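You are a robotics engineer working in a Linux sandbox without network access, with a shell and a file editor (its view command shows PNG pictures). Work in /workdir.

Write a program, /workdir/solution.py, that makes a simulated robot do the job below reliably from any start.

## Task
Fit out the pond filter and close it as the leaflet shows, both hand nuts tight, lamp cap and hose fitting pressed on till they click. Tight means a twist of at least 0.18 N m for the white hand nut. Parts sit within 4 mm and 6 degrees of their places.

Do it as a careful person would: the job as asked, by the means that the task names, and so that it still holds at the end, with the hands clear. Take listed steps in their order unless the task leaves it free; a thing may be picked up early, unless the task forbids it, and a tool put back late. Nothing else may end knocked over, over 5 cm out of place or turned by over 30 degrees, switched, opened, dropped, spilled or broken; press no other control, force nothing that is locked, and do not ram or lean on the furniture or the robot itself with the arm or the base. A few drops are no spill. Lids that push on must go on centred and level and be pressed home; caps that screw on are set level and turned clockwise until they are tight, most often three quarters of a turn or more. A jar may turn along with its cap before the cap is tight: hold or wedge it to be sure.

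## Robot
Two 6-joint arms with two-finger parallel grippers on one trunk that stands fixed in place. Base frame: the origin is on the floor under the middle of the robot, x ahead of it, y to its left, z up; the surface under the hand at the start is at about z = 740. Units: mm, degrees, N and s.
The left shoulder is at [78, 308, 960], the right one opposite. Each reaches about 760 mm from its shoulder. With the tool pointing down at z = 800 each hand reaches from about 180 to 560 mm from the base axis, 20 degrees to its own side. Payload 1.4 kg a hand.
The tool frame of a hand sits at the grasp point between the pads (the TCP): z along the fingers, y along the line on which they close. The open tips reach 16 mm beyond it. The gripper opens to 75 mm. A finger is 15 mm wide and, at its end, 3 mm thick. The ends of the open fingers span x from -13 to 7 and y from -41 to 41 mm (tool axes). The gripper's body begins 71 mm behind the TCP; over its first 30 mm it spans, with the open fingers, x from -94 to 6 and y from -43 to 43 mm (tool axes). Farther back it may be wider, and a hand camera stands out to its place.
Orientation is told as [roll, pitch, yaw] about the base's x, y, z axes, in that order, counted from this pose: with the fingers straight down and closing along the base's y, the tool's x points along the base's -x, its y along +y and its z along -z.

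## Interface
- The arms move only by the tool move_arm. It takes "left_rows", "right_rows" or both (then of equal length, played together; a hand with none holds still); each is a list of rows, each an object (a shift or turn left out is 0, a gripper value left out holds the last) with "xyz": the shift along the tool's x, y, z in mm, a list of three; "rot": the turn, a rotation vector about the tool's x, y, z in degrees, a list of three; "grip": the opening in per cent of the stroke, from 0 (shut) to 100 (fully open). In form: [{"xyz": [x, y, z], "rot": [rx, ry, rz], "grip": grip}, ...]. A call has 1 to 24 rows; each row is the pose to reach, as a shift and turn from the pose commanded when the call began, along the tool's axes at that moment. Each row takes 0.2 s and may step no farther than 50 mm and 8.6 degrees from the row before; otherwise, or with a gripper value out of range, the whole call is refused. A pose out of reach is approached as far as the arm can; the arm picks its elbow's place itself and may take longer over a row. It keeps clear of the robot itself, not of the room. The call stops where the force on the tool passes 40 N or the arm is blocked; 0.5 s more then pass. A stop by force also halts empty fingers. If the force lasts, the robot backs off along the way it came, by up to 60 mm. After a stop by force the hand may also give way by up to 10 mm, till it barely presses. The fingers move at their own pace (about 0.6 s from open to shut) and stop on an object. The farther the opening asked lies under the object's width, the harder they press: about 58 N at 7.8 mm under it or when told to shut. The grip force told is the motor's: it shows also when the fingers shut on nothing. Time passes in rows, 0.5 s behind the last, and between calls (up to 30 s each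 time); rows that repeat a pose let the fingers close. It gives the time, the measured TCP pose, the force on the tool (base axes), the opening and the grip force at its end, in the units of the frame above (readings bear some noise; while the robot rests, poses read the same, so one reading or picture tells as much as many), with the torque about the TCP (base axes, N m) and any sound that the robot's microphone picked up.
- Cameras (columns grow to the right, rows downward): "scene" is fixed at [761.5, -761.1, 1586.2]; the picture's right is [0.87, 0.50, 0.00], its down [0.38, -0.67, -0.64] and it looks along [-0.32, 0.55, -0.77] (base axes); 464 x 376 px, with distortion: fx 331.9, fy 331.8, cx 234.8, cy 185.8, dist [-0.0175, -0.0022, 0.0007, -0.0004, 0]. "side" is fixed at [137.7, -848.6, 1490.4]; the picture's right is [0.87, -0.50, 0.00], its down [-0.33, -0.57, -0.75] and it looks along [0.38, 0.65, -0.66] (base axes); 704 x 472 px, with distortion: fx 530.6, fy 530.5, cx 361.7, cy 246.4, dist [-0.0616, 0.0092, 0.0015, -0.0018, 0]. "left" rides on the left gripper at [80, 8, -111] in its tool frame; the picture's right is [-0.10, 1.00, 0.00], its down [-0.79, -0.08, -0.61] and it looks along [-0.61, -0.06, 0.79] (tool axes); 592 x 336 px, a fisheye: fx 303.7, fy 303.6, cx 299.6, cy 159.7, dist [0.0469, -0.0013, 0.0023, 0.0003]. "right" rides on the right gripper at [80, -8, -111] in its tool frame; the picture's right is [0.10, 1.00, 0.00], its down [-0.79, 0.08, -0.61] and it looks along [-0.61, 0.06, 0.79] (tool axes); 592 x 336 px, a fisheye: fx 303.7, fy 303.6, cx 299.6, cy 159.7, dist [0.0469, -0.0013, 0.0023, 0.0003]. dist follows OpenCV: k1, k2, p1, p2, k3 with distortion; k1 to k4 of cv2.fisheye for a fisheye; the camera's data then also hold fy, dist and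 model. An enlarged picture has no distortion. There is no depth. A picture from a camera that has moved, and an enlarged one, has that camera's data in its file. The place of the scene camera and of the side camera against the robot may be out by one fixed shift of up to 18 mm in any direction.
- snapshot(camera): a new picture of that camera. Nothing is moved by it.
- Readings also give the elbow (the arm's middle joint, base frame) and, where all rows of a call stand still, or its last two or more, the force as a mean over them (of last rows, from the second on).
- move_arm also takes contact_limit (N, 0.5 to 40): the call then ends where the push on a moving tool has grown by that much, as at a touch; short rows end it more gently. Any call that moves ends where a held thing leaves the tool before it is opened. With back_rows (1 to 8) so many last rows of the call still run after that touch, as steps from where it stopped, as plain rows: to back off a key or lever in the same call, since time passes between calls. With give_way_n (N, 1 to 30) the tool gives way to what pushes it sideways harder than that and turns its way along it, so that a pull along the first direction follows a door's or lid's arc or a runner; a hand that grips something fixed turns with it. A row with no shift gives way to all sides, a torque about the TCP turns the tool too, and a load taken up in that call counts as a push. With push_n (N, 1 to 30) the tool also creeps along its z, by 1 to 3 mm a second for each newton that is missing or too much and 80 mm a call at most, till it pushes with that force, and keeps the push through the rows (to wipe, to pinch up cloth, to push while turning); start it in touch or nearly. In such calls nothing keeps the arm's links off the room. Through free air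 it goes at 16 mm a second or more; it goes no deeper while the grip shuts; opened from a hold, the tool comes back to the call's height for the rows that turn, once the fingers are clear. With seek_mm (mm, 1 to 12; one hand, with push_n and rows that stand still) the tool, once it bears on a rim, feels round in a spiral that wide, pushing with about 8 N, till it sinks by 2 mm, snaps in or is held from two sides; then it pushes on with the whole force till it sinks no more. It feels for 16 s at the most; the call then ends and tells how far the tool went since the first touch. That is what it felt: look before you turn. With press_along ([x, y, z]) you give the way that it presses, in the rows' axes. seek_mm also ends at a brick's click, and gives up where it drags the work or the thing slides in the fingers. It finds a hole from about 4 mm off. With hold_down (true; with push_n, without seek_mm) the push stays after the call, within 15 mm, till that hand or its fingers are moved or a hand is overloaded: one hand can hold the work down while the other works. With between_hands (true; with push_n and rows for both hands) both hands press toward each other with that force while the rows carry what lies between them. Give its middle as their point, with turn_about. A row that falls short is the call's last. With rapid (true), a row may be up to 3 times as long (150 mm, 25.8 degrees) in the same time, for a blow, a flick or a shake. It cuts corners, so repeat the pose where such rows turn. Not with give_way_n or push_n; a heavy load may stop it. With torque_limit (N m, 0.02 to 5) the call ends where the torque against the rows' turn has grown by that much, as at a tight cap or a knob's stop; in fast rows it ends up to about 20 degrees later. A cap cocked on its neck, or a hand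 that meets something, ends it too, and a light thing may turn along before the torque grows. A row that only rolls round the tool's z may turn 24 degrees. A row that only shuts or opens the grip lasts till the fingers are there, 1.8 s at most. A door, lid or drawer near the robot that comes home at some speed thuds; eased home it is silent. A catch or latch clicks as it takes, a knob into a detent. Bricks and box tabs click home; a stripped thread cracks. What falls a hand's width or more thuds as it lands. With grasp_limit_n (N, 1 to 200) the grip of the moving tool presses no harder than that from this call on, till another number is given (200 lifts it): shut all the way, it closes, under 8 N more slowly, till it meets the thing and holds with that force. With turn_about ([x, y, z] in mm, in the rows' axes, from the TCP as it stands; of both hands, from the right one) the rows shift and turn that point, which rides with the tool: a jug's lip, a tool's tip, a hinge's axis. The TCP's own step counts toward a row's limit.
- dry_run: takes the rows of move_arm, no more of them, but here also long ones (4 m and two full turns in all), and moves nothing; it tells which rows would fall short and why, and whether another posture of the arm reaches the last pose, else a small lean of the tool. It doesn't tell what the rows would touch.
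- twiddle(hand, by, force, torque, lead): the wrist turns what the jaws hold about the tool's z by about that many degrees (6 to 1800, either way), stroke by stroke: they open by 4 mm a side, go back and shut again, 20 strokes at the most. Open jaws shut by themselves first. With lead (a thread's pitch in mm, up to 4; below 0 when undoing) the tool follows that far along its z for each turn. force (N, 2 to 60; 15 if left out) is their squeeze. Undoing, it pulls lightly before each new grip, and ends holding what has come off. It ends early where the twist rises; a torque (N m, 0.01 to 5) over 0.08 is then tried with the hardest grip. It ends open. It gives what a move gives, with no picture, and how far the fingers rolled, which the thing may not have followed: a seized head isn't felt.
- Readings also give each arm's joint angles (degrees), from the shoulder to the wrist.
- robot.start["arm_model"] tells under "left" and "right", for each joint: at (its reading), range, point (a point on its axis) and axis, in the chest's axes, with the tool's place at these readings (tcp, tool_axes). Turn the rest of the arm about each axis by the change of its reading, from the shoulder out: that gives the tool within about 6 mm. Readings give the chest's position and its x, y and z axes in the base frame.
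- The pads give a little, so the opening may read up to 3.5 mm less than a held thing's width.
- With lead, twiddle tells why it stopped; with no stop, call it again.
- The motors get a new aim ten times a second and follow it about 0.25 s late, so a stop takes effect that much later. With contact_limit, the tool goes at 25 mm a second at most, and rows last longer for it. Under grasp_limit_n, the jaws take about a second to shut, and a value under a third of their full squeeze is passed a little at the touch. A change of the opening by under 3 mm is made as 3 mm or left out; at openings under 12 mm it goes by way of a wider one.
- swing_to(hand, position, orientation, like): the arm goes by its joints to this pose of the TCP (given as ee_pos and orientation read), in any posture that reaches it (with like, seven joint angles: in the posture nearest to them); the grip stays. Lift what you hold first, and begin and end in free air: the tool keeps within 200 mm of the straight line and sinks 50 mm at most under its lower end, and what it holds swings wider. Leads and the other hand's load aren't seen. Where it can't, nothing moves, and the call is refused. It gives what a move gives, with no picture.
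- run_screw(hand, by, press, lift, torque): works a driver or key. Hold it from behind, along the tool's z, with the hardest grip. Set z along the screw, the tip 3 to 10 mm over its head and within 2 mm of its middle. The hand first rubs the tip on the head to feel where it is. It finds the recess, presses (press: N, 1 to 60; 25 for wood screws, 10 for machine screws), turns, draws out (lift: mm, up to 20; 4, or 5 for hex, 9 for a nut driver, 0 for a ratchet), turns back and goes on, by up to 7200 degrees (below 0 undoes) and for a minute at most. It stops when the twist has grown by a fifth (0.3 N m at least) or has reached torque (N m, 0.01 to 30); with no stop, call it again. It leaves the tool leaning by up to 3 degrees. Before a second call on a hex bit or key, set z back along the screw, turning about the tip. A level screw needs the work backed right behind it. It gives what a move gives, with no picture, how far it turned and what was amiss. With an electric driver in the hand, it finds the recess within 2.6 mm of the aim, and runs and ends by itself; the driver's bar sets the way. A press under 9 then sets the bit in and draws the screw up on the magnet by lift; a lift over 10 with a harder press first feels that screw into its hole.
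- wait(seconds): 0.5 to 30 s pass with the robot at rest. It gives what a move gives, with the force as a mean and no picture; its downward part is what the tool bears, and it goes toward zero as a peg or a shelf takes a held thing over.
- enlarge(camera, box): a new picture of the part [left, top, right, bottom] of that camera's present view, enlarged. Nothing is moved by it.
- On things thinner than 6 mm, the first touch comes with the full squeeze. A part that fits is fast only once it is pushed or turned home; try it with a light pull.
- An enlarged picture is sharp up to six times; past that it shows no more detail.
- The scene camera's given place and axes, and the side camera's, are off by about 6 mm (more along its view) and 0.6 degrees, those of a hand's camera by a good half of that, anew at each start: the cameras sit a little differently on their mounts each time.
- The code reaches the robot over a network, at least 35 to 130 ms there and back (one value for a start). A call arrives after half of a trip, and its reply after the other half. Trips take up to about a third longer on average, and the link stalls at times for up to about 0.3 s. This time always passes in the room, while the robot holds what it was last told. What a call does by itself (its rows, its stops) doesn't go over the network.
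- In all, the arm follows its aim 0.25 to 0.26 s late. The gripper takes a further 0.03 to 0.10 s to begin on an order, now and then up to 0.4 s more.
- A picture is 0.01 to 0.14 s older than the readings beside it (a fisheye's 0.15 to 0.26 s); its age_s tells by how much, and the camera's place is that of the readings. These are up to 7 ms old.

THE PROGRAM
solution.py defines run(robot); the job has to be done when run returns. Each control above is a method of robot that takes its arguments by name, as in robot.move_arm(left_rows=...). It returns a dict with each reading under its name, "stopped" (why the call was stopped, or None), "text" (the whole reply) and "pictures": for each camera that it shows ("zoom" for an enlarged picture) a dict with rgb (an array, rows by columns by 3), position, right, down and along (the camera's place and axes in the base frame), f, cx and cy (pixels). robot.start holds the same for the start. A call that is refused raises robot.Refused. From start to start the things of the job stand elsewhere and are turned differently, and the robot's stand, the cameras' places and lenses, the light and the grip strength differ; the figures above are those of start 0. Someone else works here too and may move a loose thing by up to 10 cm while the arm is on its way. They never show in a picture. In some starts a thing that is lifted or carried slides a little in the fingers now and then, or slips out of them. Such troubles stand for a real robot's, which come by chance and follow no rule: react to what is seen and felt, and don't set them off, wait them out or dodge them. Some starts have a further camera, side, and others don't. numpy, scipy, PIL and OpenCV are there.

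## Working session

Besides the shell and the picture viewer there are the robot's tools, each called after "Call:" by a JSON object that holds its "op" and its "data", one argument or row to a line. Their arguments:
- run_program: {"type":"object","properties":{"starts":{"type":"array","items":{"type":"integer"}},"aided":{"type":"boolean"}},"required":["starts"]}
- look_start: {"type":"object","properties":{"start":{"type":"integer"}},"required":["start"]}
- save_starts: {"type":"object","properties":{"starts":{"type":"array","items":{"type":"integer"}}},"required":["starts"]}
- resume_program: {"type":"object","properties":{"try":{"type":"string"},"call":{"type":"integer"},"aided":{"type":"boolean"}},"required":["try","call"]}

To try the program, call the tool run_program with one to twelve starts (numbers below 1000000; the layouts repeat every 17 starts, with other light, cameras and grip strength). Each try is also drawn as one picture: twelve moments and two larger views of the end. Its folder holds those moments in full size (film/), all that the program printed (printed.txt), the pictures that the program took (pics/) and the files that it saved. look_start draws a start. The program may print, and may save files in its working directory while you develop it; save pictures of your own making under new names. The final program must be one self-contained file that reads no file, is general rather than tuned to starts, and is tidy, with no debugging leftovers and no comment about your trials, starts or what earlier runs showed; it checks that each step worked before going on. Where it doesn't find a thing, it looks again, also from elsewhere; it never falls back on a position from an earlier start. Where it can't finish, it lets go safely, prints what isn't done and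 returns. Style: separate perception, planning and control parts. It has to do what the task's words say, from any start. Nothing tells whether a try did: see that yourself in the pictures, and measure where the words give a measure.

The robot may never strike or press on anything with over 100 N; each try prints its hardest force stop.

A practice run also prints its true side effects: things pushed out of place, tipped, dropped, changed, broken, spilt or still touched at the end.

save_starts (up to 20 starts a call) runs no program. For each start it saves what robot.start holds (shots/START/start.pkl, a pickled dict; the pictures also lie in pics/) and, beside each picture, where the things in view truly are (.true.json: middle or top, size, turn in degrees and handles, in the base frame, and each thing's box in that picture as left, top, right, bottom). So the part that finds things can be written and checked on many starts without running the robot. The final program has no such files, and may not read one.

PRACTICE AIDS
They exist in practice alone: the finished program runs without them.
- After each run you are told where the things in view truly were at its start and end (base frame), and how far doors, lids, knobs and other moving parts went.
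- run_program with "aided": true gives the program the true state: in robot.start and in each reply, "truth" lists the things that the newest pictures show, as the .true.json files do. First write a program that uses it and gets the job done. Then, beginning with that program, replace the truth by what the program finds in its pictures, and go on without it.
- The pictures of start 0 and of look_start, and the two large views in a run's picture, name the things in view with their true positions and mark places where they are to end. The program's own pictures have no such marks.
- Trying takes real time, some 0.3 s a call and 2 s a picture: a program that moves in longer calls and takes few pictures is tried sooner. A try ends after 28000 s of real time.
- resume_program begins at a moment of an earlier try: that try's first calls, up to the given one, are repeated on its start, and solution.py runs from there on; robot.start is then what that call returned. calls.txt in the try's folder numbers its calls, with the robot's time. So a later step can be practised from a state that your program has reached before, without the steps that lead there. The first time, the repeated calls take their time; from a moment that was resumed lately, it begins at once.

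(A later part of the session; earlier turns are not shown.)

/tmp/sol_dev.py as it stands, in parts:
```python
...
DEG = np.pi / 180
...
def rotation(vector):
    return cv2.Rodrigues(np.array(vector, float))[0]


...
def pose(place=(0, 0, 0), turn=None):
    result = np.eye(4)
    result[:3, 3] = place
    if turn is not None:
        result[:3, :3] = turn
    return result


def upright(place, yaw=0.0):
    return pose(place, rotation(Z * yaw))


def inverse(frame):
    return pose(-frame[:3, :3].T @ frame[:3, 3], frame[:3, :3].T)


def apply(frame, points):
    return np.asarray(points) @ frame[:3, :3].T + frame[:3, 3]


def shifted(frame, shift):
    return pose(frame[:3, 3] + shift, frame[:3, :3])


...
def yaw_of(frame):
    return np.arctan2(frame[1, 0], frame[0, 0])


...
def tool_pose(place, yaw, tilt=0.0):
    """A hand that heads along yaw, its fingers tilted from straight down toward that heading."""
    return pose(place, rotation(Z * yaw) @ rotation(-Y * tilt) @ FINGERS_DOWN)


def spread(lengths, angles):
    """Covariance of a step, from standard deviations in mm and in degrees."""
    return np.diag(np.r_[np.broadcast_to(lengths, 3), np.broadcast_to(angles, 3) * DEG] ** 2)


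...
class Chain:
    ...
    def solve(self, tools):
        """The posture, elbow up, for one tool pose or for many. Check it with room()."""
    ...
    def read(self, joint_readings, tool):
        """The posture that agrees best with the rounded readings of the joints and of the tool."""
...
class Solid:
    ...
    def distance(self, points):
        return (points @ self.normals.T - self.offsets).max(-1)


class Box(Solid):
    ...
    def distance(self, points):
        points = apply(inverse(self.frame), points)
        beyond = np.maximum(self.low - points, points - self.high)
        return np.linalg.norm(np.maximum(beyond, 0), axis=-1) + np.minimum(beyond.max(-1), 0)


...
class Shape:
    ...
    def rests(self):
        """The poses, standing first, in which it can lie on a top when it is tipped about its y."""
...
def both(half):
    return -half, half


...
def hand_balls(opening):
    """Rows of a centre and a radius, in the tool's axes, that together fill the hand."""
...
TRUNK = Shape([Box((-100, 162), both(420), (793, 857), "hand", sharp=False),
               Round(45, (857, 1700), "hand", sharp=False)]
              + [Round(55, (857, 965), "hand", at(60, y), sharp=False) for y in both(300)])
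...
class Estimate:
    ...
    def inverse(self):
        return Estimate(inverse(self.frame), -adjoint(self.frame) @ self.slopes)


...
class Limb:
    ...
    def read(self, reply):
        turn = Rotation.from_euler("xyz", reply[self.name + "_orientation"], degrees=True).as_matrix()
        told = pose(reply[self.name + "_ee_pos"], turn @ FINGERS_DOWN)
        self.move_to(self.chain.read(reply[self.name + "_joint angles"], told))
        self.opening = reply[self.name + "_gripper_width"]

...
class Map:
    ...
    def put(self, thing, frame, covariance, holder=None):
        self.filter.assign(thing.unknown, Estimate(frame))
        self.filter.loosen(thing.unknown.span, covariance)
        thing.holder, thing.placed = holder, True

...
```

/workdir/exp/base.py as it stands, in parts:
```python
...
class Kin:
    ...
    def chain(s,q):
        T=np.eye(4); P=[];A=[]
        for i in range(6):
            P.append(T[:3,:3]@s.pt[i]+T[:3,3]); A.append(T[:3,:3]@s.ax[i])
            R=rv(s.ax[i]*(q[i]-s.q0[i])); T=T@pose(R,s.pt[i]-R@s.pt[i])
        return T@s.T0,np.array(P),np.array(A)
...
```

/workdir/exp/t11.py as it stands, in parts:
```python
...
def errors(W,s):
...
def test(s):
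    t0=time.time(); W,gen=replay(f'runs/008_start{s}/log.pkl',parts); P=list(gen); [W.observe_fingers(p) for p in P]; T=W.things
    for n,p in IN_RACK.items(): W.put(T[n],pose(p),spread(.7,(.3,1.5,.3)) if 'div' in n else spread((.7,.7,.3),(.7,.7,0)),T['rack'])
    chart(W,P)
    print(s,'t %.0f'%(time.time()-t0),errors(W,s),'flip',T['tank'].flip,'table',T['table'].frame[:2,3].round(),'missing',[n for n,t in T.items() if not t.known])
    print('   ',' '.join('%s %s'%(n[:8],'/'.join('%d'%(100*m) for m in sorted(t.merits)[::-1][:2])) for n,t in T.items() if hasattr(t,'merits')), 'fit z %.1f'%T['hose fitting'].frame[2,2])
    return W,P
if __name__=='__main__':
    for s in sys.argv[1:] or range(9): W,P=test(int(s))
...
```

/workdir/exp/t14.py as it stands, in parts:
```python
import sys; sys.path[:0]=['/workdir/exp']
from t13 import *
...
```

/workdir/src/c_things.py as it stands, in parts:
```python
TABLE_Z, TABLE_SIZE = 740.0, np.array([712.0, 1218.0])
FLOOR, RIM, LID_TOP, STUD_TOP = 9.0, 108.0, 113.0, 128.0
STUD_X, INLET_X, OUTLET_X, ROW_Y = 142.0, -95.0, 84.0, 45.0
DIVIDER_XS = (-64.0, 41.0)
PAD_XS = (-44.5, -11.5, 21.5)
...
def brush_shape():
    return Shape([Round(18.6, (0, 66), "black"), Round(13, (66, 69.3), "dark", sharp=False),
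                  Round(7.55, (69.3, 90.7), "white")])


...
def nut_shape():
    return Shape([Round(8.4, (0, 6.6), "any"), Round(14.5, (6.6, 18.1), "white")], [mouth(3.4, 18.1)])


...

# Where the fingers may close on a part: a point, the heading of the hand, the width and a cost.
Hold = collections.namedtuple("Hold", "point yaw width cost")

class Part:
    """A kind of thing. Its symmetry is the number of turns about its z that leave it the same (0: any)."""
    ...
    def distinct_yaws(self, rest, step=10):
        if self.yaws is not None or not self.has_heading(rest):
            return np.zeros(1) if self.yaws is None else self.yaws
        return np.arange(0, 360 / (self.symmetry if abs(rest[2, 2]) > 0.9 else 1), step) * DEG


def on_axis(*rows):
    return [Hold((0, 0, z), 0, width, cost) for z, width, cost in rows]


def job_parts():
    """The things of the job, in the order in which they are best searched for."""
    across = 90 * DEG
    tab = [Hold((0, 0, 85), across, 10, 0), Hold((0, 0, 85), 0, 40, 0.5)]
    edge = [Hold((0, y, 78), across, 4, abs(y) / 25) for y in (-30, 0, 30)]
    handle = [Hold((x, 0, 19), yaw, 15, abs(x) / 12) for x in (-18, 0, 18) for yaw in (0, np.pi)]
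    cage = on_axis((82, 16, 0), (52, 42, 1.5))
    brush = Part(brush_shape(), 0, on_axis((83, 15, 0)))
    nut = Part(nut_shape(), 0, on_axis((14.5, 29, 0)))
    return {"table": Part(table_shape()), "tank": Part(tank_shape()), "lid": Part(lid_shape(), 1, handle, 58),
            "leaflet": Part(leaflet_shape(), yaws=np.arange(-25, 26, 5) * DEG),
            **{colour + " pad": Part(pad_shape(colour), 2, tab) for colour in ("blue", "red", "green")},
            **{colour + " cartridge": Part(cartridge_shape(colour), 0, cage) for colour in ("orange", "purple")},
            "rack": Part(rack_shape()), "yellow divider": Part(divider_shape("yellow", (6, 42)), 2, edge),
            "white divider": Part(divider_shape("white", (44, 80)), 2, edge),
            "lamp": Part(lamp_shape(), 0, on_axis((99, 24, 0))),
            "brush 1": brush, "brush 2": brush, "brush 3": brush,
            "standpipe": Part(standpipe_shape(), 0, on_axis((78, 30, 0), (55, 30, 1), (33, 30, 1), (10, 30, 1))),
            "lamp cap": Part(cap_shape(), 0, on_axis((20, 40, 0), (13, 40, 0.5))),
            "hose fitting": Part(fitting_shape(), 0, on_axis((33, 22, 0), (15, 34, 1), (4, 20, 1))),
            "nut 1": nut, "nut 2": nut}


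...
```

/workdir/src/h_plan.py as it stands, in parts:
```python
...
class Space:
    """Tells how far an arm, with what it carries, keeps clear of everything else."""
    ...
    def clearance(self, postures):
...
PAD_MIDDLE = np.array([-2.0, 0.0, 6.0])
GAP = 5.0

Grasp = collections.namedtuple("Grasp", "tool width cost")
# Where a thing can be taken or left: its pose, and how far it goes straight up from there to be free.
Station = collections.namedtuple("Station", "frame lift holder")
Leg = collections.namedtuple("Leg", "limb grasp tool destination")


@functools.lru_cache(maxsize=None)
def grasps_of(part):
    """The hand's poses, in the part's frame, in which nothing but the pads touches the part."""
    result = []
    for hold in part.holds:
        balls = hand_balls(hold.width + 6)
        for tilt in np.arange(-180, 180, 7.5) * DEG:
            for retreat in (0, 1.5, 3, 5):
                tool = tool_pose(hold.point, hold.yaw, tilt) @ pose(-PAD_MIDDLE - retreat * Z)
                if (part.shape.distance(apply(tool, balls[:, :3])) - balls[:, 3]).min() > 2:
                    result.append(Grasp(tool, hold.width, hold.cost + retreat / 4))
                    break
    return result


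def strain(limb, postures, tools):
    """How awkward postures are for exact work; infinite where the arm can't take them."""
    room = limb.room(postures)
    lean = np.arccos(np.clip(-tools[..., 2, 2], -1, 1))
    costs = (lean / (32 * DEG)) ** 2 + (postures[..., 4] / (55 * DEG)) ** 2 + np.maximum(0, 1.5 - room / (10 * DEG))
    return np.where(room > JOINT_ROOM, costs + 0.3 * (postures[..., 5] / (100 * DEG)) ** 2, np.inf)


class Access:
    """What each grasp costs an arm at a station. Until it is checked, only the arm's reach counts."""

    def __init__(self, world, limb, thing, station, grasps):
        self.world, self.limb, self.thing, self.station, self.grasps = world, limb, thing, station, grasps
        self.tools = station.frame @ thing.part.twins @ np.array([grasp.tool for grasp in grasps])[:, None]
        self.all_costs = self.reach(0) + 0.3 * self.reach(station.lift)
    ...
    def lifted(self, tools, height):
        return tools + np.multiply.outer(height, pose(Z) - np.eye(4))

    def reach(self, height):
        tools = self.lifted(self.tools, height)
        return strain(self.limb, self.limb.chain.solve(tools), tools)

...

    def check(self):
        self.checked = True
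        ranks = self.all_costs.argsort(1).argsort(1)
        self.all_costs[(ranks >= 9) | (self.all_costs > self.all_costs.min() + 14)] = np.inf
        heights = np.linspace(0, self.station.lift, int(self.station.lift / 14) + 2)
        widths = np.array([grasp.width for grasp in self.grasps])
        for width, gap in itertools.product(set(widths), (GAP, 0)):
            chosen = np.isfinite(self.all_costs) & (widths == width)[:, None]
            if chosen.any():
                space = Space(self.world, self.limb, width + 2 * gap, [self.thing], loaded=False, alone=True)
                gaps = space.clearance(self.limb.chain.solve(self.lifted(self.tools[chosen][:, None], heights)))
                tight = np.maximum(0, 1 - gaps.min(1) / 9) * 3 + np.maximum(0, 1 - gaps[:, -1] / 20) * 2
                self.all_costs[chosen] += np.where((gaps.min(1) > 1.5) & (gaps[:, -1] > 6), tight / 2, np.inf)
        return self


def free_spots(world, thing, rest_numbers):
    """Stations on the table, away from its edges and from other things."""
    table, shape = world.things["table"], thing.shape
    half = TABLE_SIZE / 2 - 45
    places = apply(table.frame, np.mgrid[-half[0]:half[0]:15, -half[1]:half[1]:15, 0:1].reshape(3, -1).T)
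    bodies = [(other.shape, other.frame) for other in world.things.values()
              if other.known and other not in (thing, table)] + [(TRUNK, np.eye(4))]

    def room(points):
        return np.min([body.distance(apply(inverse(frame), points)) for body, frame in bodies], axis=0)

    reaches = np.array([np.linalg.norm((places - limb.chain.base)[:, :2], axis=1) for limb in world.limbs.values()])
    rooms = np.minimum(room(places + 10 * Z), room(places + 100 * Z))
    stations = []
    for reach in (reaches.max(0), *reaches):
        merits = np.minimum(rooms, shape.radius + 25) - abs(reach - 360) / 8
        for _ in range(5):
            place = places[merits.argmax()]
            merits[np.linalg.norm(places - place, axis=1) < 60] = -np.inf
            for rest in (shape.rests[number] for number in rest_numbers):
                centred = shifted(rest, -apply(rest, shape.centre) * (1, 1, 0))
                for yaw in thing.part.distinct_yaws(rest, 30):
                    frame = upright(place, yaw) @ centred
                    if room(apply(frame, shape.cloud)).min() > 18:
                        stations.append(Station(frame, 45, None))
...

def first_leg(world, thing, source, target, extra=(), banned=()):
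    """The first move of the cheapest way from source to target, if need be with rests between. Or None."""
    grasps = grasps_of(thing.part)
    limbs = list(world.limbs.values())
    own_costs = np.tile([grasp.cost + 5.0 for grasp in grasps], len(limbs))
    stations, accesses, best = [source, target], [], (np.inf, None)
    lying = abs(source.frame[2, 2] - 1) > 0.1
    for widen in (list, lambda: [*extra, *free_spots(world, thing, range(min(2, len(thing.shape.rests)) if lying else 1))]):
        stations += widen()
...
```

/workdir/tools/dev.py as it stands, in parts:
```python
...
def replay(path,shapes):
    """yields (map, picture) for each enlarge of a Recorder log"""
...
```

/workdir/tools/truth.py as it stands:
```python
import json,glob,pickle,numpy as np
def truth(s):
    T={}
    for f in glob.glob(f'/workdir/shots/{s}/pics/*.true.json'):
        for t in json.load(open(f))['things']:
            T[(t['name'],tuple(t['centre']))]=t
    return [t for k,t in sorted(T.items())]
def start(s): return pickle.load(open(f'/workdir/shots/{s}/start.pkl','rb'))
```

```bash
cd /workdir && python - <<'E'
import re
def sub(path, old, new, count=1):
    s=open(path).read(); assert old in s, (path, old); open(path,'w').write(s.replace(old,new,count))
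open('tools/ed.py','w').write('''def sub(path, old, new, count=1):
    path = path if "/" in path else "/workdir/src/" + path
    s = open(path).read(); assert old in s, (path, old); open(path, "w").write(s.replace(old, new, count))
def between(path, start, end, new):
    """replaces from the start marker up to (not including) the end marker (None: to the end of the file)"""
    path = path if "/" in path else "/workdir/src/" + path
    s = open(path).read(); a = s.index(start); b = s.index(end, a + 1) if end else len(s)
    open(path, "w").write(s[:a] + new + s[b:])
''')
import sys; sys.path.insert(0,'tools')
from ed import *
sub('c_things.py','''# Where the fingers may close on a part: a point, the heading of the hand, the width and a cost.
Hold = collections.namedtuple("Hold", "point yaw width cost")''','''# Where the fingers may close on a part: along the y of a frame. With the part's width there and a cost.
Hold = collections.namedtuple("Hold", "frame width cost")''')
sub('c_things.py','return [Hold((0, 0, z), 0, width, cost) for z, width, cost in rows]','return [Hold(pose(Z * z), width, cost) for z, width, cost in rows]')
between('c_things.py','    tab = [Hold(','    return {"table"','''    tab = [Hold(upright((0, 0, 85), across), 10, 0), Hold(pose((0, 0, 85)), 40, 1.5)]
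    edge = [Hold(upright((0, y, 78), across), 4, abs(y) / 25) for y in (-30, 0, 30)]
    handle = [Hold(upright((x, 0, 19), yaw), 15, abs(x) / 12) for x in (-18, 0, 18) for yaw in (0, np.pi)]
    cage = on_axis((82, 16, 0), (52, 42, 1.5))
    ends = [Hold(pose((0, 0, 24), rotation(X * across)), 48, 2)]
    brush = Part(brush_shape(), 0, on_axis((83, 15, 0)))
    nut = Part(nut_shape(), 0, on_axis((15.5, 29, 0), (18, 29, 0.7)))
''')
sub('c_things.py','on_axis((99, 24, 0))','on_axis((104.5, 24, 0))')
sub('c_things.py','on_axis((33, 22, 0), (15, 34, 1), (4, 20, 1))','on_axis((33, 22, 0), (15, 34, 1), (4, 20, 1)) + ends')
between('h_plan.py','Grasp = collections.namedtuple','def strain','''Grasp = collections.namedtuple("Grasp", "tool width cost")
Leg = collections.namedtuple("Leg", "limb grasp tool destination")


class Station:
    """Where a thing can be taken or left, in its holder's frame, and how far it goes straight up to be free.

    Gates are the heights over the station at which the thing enters a narrow place, each with the
    play that there is. Push is the force that seats it. Care weighs against a slanted hand.
    """

    def __init__(self, holder, local, lift=45.0, gates=(), push=0.0, care=1.0):
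        self.holder, self.local, self.lift, self.gates, self.push, self.care = holder, local, lift, gates, push, care

    @property
    def frame(self):
        return self.holder.frame @ self.local if self.holder else self.local


@functools.lru_cache(maxsize=None)
def grasps_of(part):
    """The hand's poses, in the part's frame, in which nothing but the pads touches the part."""
    result = []
    for hold in part.holds:
        balls = hand_balls(hold.width + 6)
        for tilt in np.arange(-180, 180, 7.5) * DEG if hold.frame[2, 2] > 0.9 else [0.0]:
            for retreat in (0, 1.5, 3, 5):
                tool = hold.frame @ tool_pose((0, 0, 0), 0, tilt) @ pose(-PAD_MIDDLE - retreat * Z)
                if (part.shape.distance(apply(tool, balls[:, :3])) - balls[:, 3]).min() > 2:
                    result.append(Grasp(tool, hold.width, hold.cost + retreat / 4))
                    break
    return result


''')
sub('h_plan.py','def strain(limb, postures, tools):','def strain(limb, postures, tools, care):')
sub('h_plan.py','costs = (lean / (32 * DEG)) ** 2 + (postures','costs = care * (lean / (32 * DEG)) ** 2 + (postures')
sub('h_plan.py','self.limb.chain.solve(tools), tools)','self.limb.chain.solve(tools), tools, self.station.care)')
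between('h_plan.py','    def check(self):','def first_leg','''    def check(self):
        self.checked = True
        self.all_costs[self.all_costs > self.all_costs.min() + 20] = np.inf
        self.weigh_clearance(GAP, np.zeros(1), 0)
        self.all_costs[self.all_costs.argsort(1).argsort(1) >= 7] = np.inf
        for gap in (GAP, 0):
            self.weigh_clearance(gap, np.linspace(0, self.station.lift, int(self.station.lift / 14) + 2), 1)

    def weigh_clearance(self, gap, heights, weight):
        widths = np.array([grasp.width for grasp in self.grasps])
        for width in set(widths):
            chosen = np.isfinite(self.all_costs) & (widths == width)[:, None]
            if chosen.any():
                space = Space(self.world, self.limb, width + 2 * gap, [self.thing], loaded=False, alone=True)
                gaps = space.clearance(self.limb.chain.solve(self.lifted(self.tools[chosen][:, None], heights)))
                tight = 1.5 * np.maximum(0, 1 - gaps.min(1) / 9) + np.maximum(0, 1 - gaps[:, -1] / 20)
                self.all_costs[chosen] += np.where((gaps > 1.5 + heights / heights.max(initial=1) * 4).all(1),
                                                   weight * tight, np.inf)


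def free_spots(world, thing, rest_numbers):
    """Stations on the table, away from its edges and from other things."""
    table, shape = world.things["table"], thing.shape
    half = TABLE_SIZE / 2 - 45
    places = apply(table.frame, np.mgrid[-half[0]:half[0]:15, -half[1]:half[1]:15, 0:1].reshape(3, -1).T)
    bodies = [(other.shape, other.frame) for other in world.things.values()
              if other.known and other not in (thing, table)] + [(TRUNK, np.eye(4))]

    def room(points):
        edge = (TABLE_SIZE / 2 - abs(apply(inverse(table.frame), points)[:, :2])).min(1)
        return np.min([edge] + [body.distance(apply(inverse(frame), points)) for body, frame in bodies], axis=0)

    reaches = np.array([np.linalg.norm((places - limb.chain.base)[:, :2], axis=1) for limb in world.limbs.values()])
    rooms = np.minimum(room(places + 10 * Z), room(places + 100 * Z))
    stations = []
    for reach in (reaches.max(0), *reaches):
        merits = np.minimum(rooms, shape.radius + 35) - abs(reach - 360) / 8
        for _ in range(5):
            place = places[merits.argmax()]
            merits[np.linalg.norm(places - place, axis=1) < 60] = -np.inf
            for rest in (shape.rests[number] for number in rest_numbers):
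                centred = shifted(rest, -apply(rest, shape.centre) * (1, 1, 0))
                for yaw in thing.part.distinct_yaws(rest, 30):
                    frame = upright(place, yaw) @ centred
                    if room(apply(frame, shape.cloud)).min() > 18:
                        stations.append(Station(None, frame))
    return stations


''')
E
cat > src/c_ztasks.py <<'E'
E
rm src/c_ztasks.py
cat > src/h_tasks.py <<'E'


def seats(things):
    """The leaflet's steps in their order: each part with its station."""
    tank, lid = things["tank"], things["lid"]

    def inside(x, y, *gates, push=6.0):
        return Station(tank, pose((x, y, FLOOR)), RIM - FLOOR + 14, gates, push, 2)

    slot, pin, bay, socket = ((99, 0.8), (88, 0.5)), ((99, 2), (27, 0.6)), ((99, 1), (88, 0.7)), ((99, 1.5), (11, 0.6))
    return {"yellow divider": inside(DIVIDER_XS[0], 0, *slot), "white divider": inside(DIVIDER_XS[1], 0, *slot),
            **{f"brush {k + 1}": inside(INLET_X, y, *pin, push=10) for k, y in enumerate((ROW_Y, -ROW_Y, 0))},
            **{colour + " pad": inside(x, 0, *bay) for colour, x in zip(("blue", "red", "green"), PAD_XS)},
            "standpipe": inside(OUTLET_X, 0, (99, 3), (12, 0.5), push=20),
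            "purple cartridge": inside(OUTLET_X, ROW_Y, *socket), "orange cartridge": inside(OUTLET_X, -ROW_Y, *socket),
            "lid": Station(tank, pose(Z * RIM), 34, ((STUD_TOP - RIM, 0.5),), 6, 2),
            **{f"nut {k + 1}": Station(tank, pose((x, 0, LID_TOP)), 30, ((STUD_TOP - LID_TOP, 0.5),), 3, 10)
               for k, x in enumerate(both(STUD_X))},
            "lamp": Station(lid, pose((OUTLET_X, 0, -76.6)), 105, ((92.6, 2), (81.6, 0.5)), 4, 2),
            "hose fitting": Station(lid, pose((INLET_X, 0, 0.2)), 28, ((12, 0.5),), 28, 10),
            "lamp cap": Station(lid, pose((OUTLET_X, 0, 5)), 38, ((23.4, 1.5), (11, 0.5)), 28, 6)}


def askew_rests(tank):
    """Stations for the lid across the open tank, where the hand can take it anew."""
    return [Station(tank, upright(Z * RIM, yaw), 34) for yaw in np.arange(0, 360, 15) * DEG if abs(np.sin(yaw)) > 0.7]
E
cat > exp/t13.py <<'E'
import sys; sys.path[:0]=['/workdir/exp']
from t11 import *
import os
def mapped(s):
    f=f'/tmp/map{s}.pkl'
    W,gen=replay(f'runs/008_start{s}/log.pkl',parts)
    if not os.path.exists(f):
        V,P=test(s); pickle.dump(({n:t.frame for n,t in V.things.items()},{n:l.errors.value for n,l in V.limbs.items()}),open(f,'wb'))
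    F,E=pickle.load(open(f,'rb')); list(gen)
    for n in F: W.put(W.things[n],F[n],spread(1,.2))
    for n in E: W.limbs[n].errors.value=E[n]
    return W
if __name__=='__main__':
  for s in map(int,sys.argv[1:]):
    W=mapped(s); T=W.things; print('== start',s,T['tank'].frame[:2,3],yaw_of(T['tank'].frame)/DEG)
    for n,tg in seats(T).items():
        t0=time.time(); t=T[n]
        t.route=None; leg=first_leg(W,t,Station(None,t.frame),tg,askew_rests(T['tank']) if n=='lid' else [])
        r=t.route
        print(' %-16s'%n,t.frame[:2,3].round(),'%.1fs'%(time.time()-t0),r and (' > '.join('%s %s %d'%(a[0],p[:2],k) for a,p,k in r[0]),float(r[1])))
        W.put(t,tg.local,spread(1,.2),tg.holder)
E
python exp/t13.py 4 2
```

```text
== start 4 [465.16  25.2 ] -87.08831301284165
 yellow divider   [269.  36.] 0.1s ('l [462.  89.] 7', 5.6)
 white divider    [313.  34.] 0.1s ('r [467. -16.] 22', 7.1)
 brush 1          [267. 172.] 0.1s ('l [505. 122.] 15', 7.3)
 brush 2          [443. 347.] 0.1s ('l [415. 118.] 7', 5.9)
 brush 3          [649. 363.] 0.1s ('l [460. 120.] 30', 9.8)
 blue pad         [311. 423.] 0.1s ('l [463.  70.] 15', 7.6)
 red pad          [451. 252.] 0.1s ('l [465.  37.] 15', 6.2)
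 green pad        [451. 512.] 0.1s ('l [466.   4.] 22', 8.8)
 standpipe        [588.  32.] 0.1s ('l [469. -59.] 30', 9.1)
 purple cartridge [749. 414.] 0.2s ('l [514. -56.] 60', 21.8)
 orange cartridge [579. 255.] 0.2s ('l [425. -61.] 22', 8.4)
 lid              [ 463. -233.] 0.8s ('r [466.  25.] 22 > l [466.  25.] 15', 13.3)
 nut 1            [ 475. -361.] 1.2s ('r [ 245. -147.] 0 > l [459. 167.] 0', 13.0)
 nut 2            [ 690. -399.] 1.3s ('r [ 409. -209.] 38 > r [ 473. -117.] 0', 19.1)
 lamp             [287. -75.] 0.3s ('r [470. -59.] 30', 12.5)
 hose fitting     [646. -68.] 1.2s None
 lamp cap         [ 612. -438.] 0.1s ('r [470. -59.] 22', 11.0)
2 t 20 gauge 13 mm -1.5 deg, resid max 1.4, yaw max 2.2 flip [1.   0.73] table [537.  36.] missing []
    tank 81/80 lid 93/92 leaflet 97/97 blue pad 69/64 red pad 80/79 green pa 87/86 orange c 72 purple c 82/5 rack 72/67 brush 1 81/79 brush 2 79 brush 3 80 standpip 90 lamp cap 87 hose fit 84/42 nut 1 97/95 nut 2 93/25 fit z -0.2
== start 2 [532.54  33.36] 77.50441877795483
 yellow divider   [341. 141.] 0.0s ('r [519. -29.] 22', 8.5)
 white divider    [383. 129.] 0.1s ('l [541.  73.] 22', 8.6)
 brush 1          [630. 464.] 0.0s ('l [468. -50.] 30', 10.7)
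 brush 2          [499. 414.] 0.3s ('l [556. -69.] 45', 13.9)
 brush 3          [456. 502.] 0.2s ('l [512. -59.] 37', 11.5)
 blue pad         [734. 306.] 0.3s ('l [553. 521.] 52 > l [523. -10.] 30', 22.2)
 red pad          [477. 256.] 0.1s ('l [530.  22.] 30', 8.5)
 green pad        [508. 326.] 0.0s ('l [537.  54.] 30', 9.8)
 standpipe        [350. 476.] 0.3s ('l [551. 115.] 22', 7.5)
 purple cartridge [359. 350.] 0.2s ('l [507. 125.] 15', 5.9)
 orange cartridge [274. 437.] 0.2s ('l [595. 106.] 37', 11.0)
 lid              [ 439. -232.] 0.6s ('r [533.  33.] 37', 12.0)
 nut 1            [ 390. -388.] 0.2s ('r [ 502. -105.] 0', 6.9)
 nut 2            [ 245. -428.] 1.7s ('r [240. -11.] 0 > l [564. 172.] 7', 15.3)
 lamp             [331.  29.] 0.2s ('l [551. 115.] 37', 14.5)
 hose fitting     [357. -98.] 5.5s None
 lamp cap         [ 644. -376.] 1.4s ('r [258. 124.] 30 > l [551. 115.] 15', 17.4)
```

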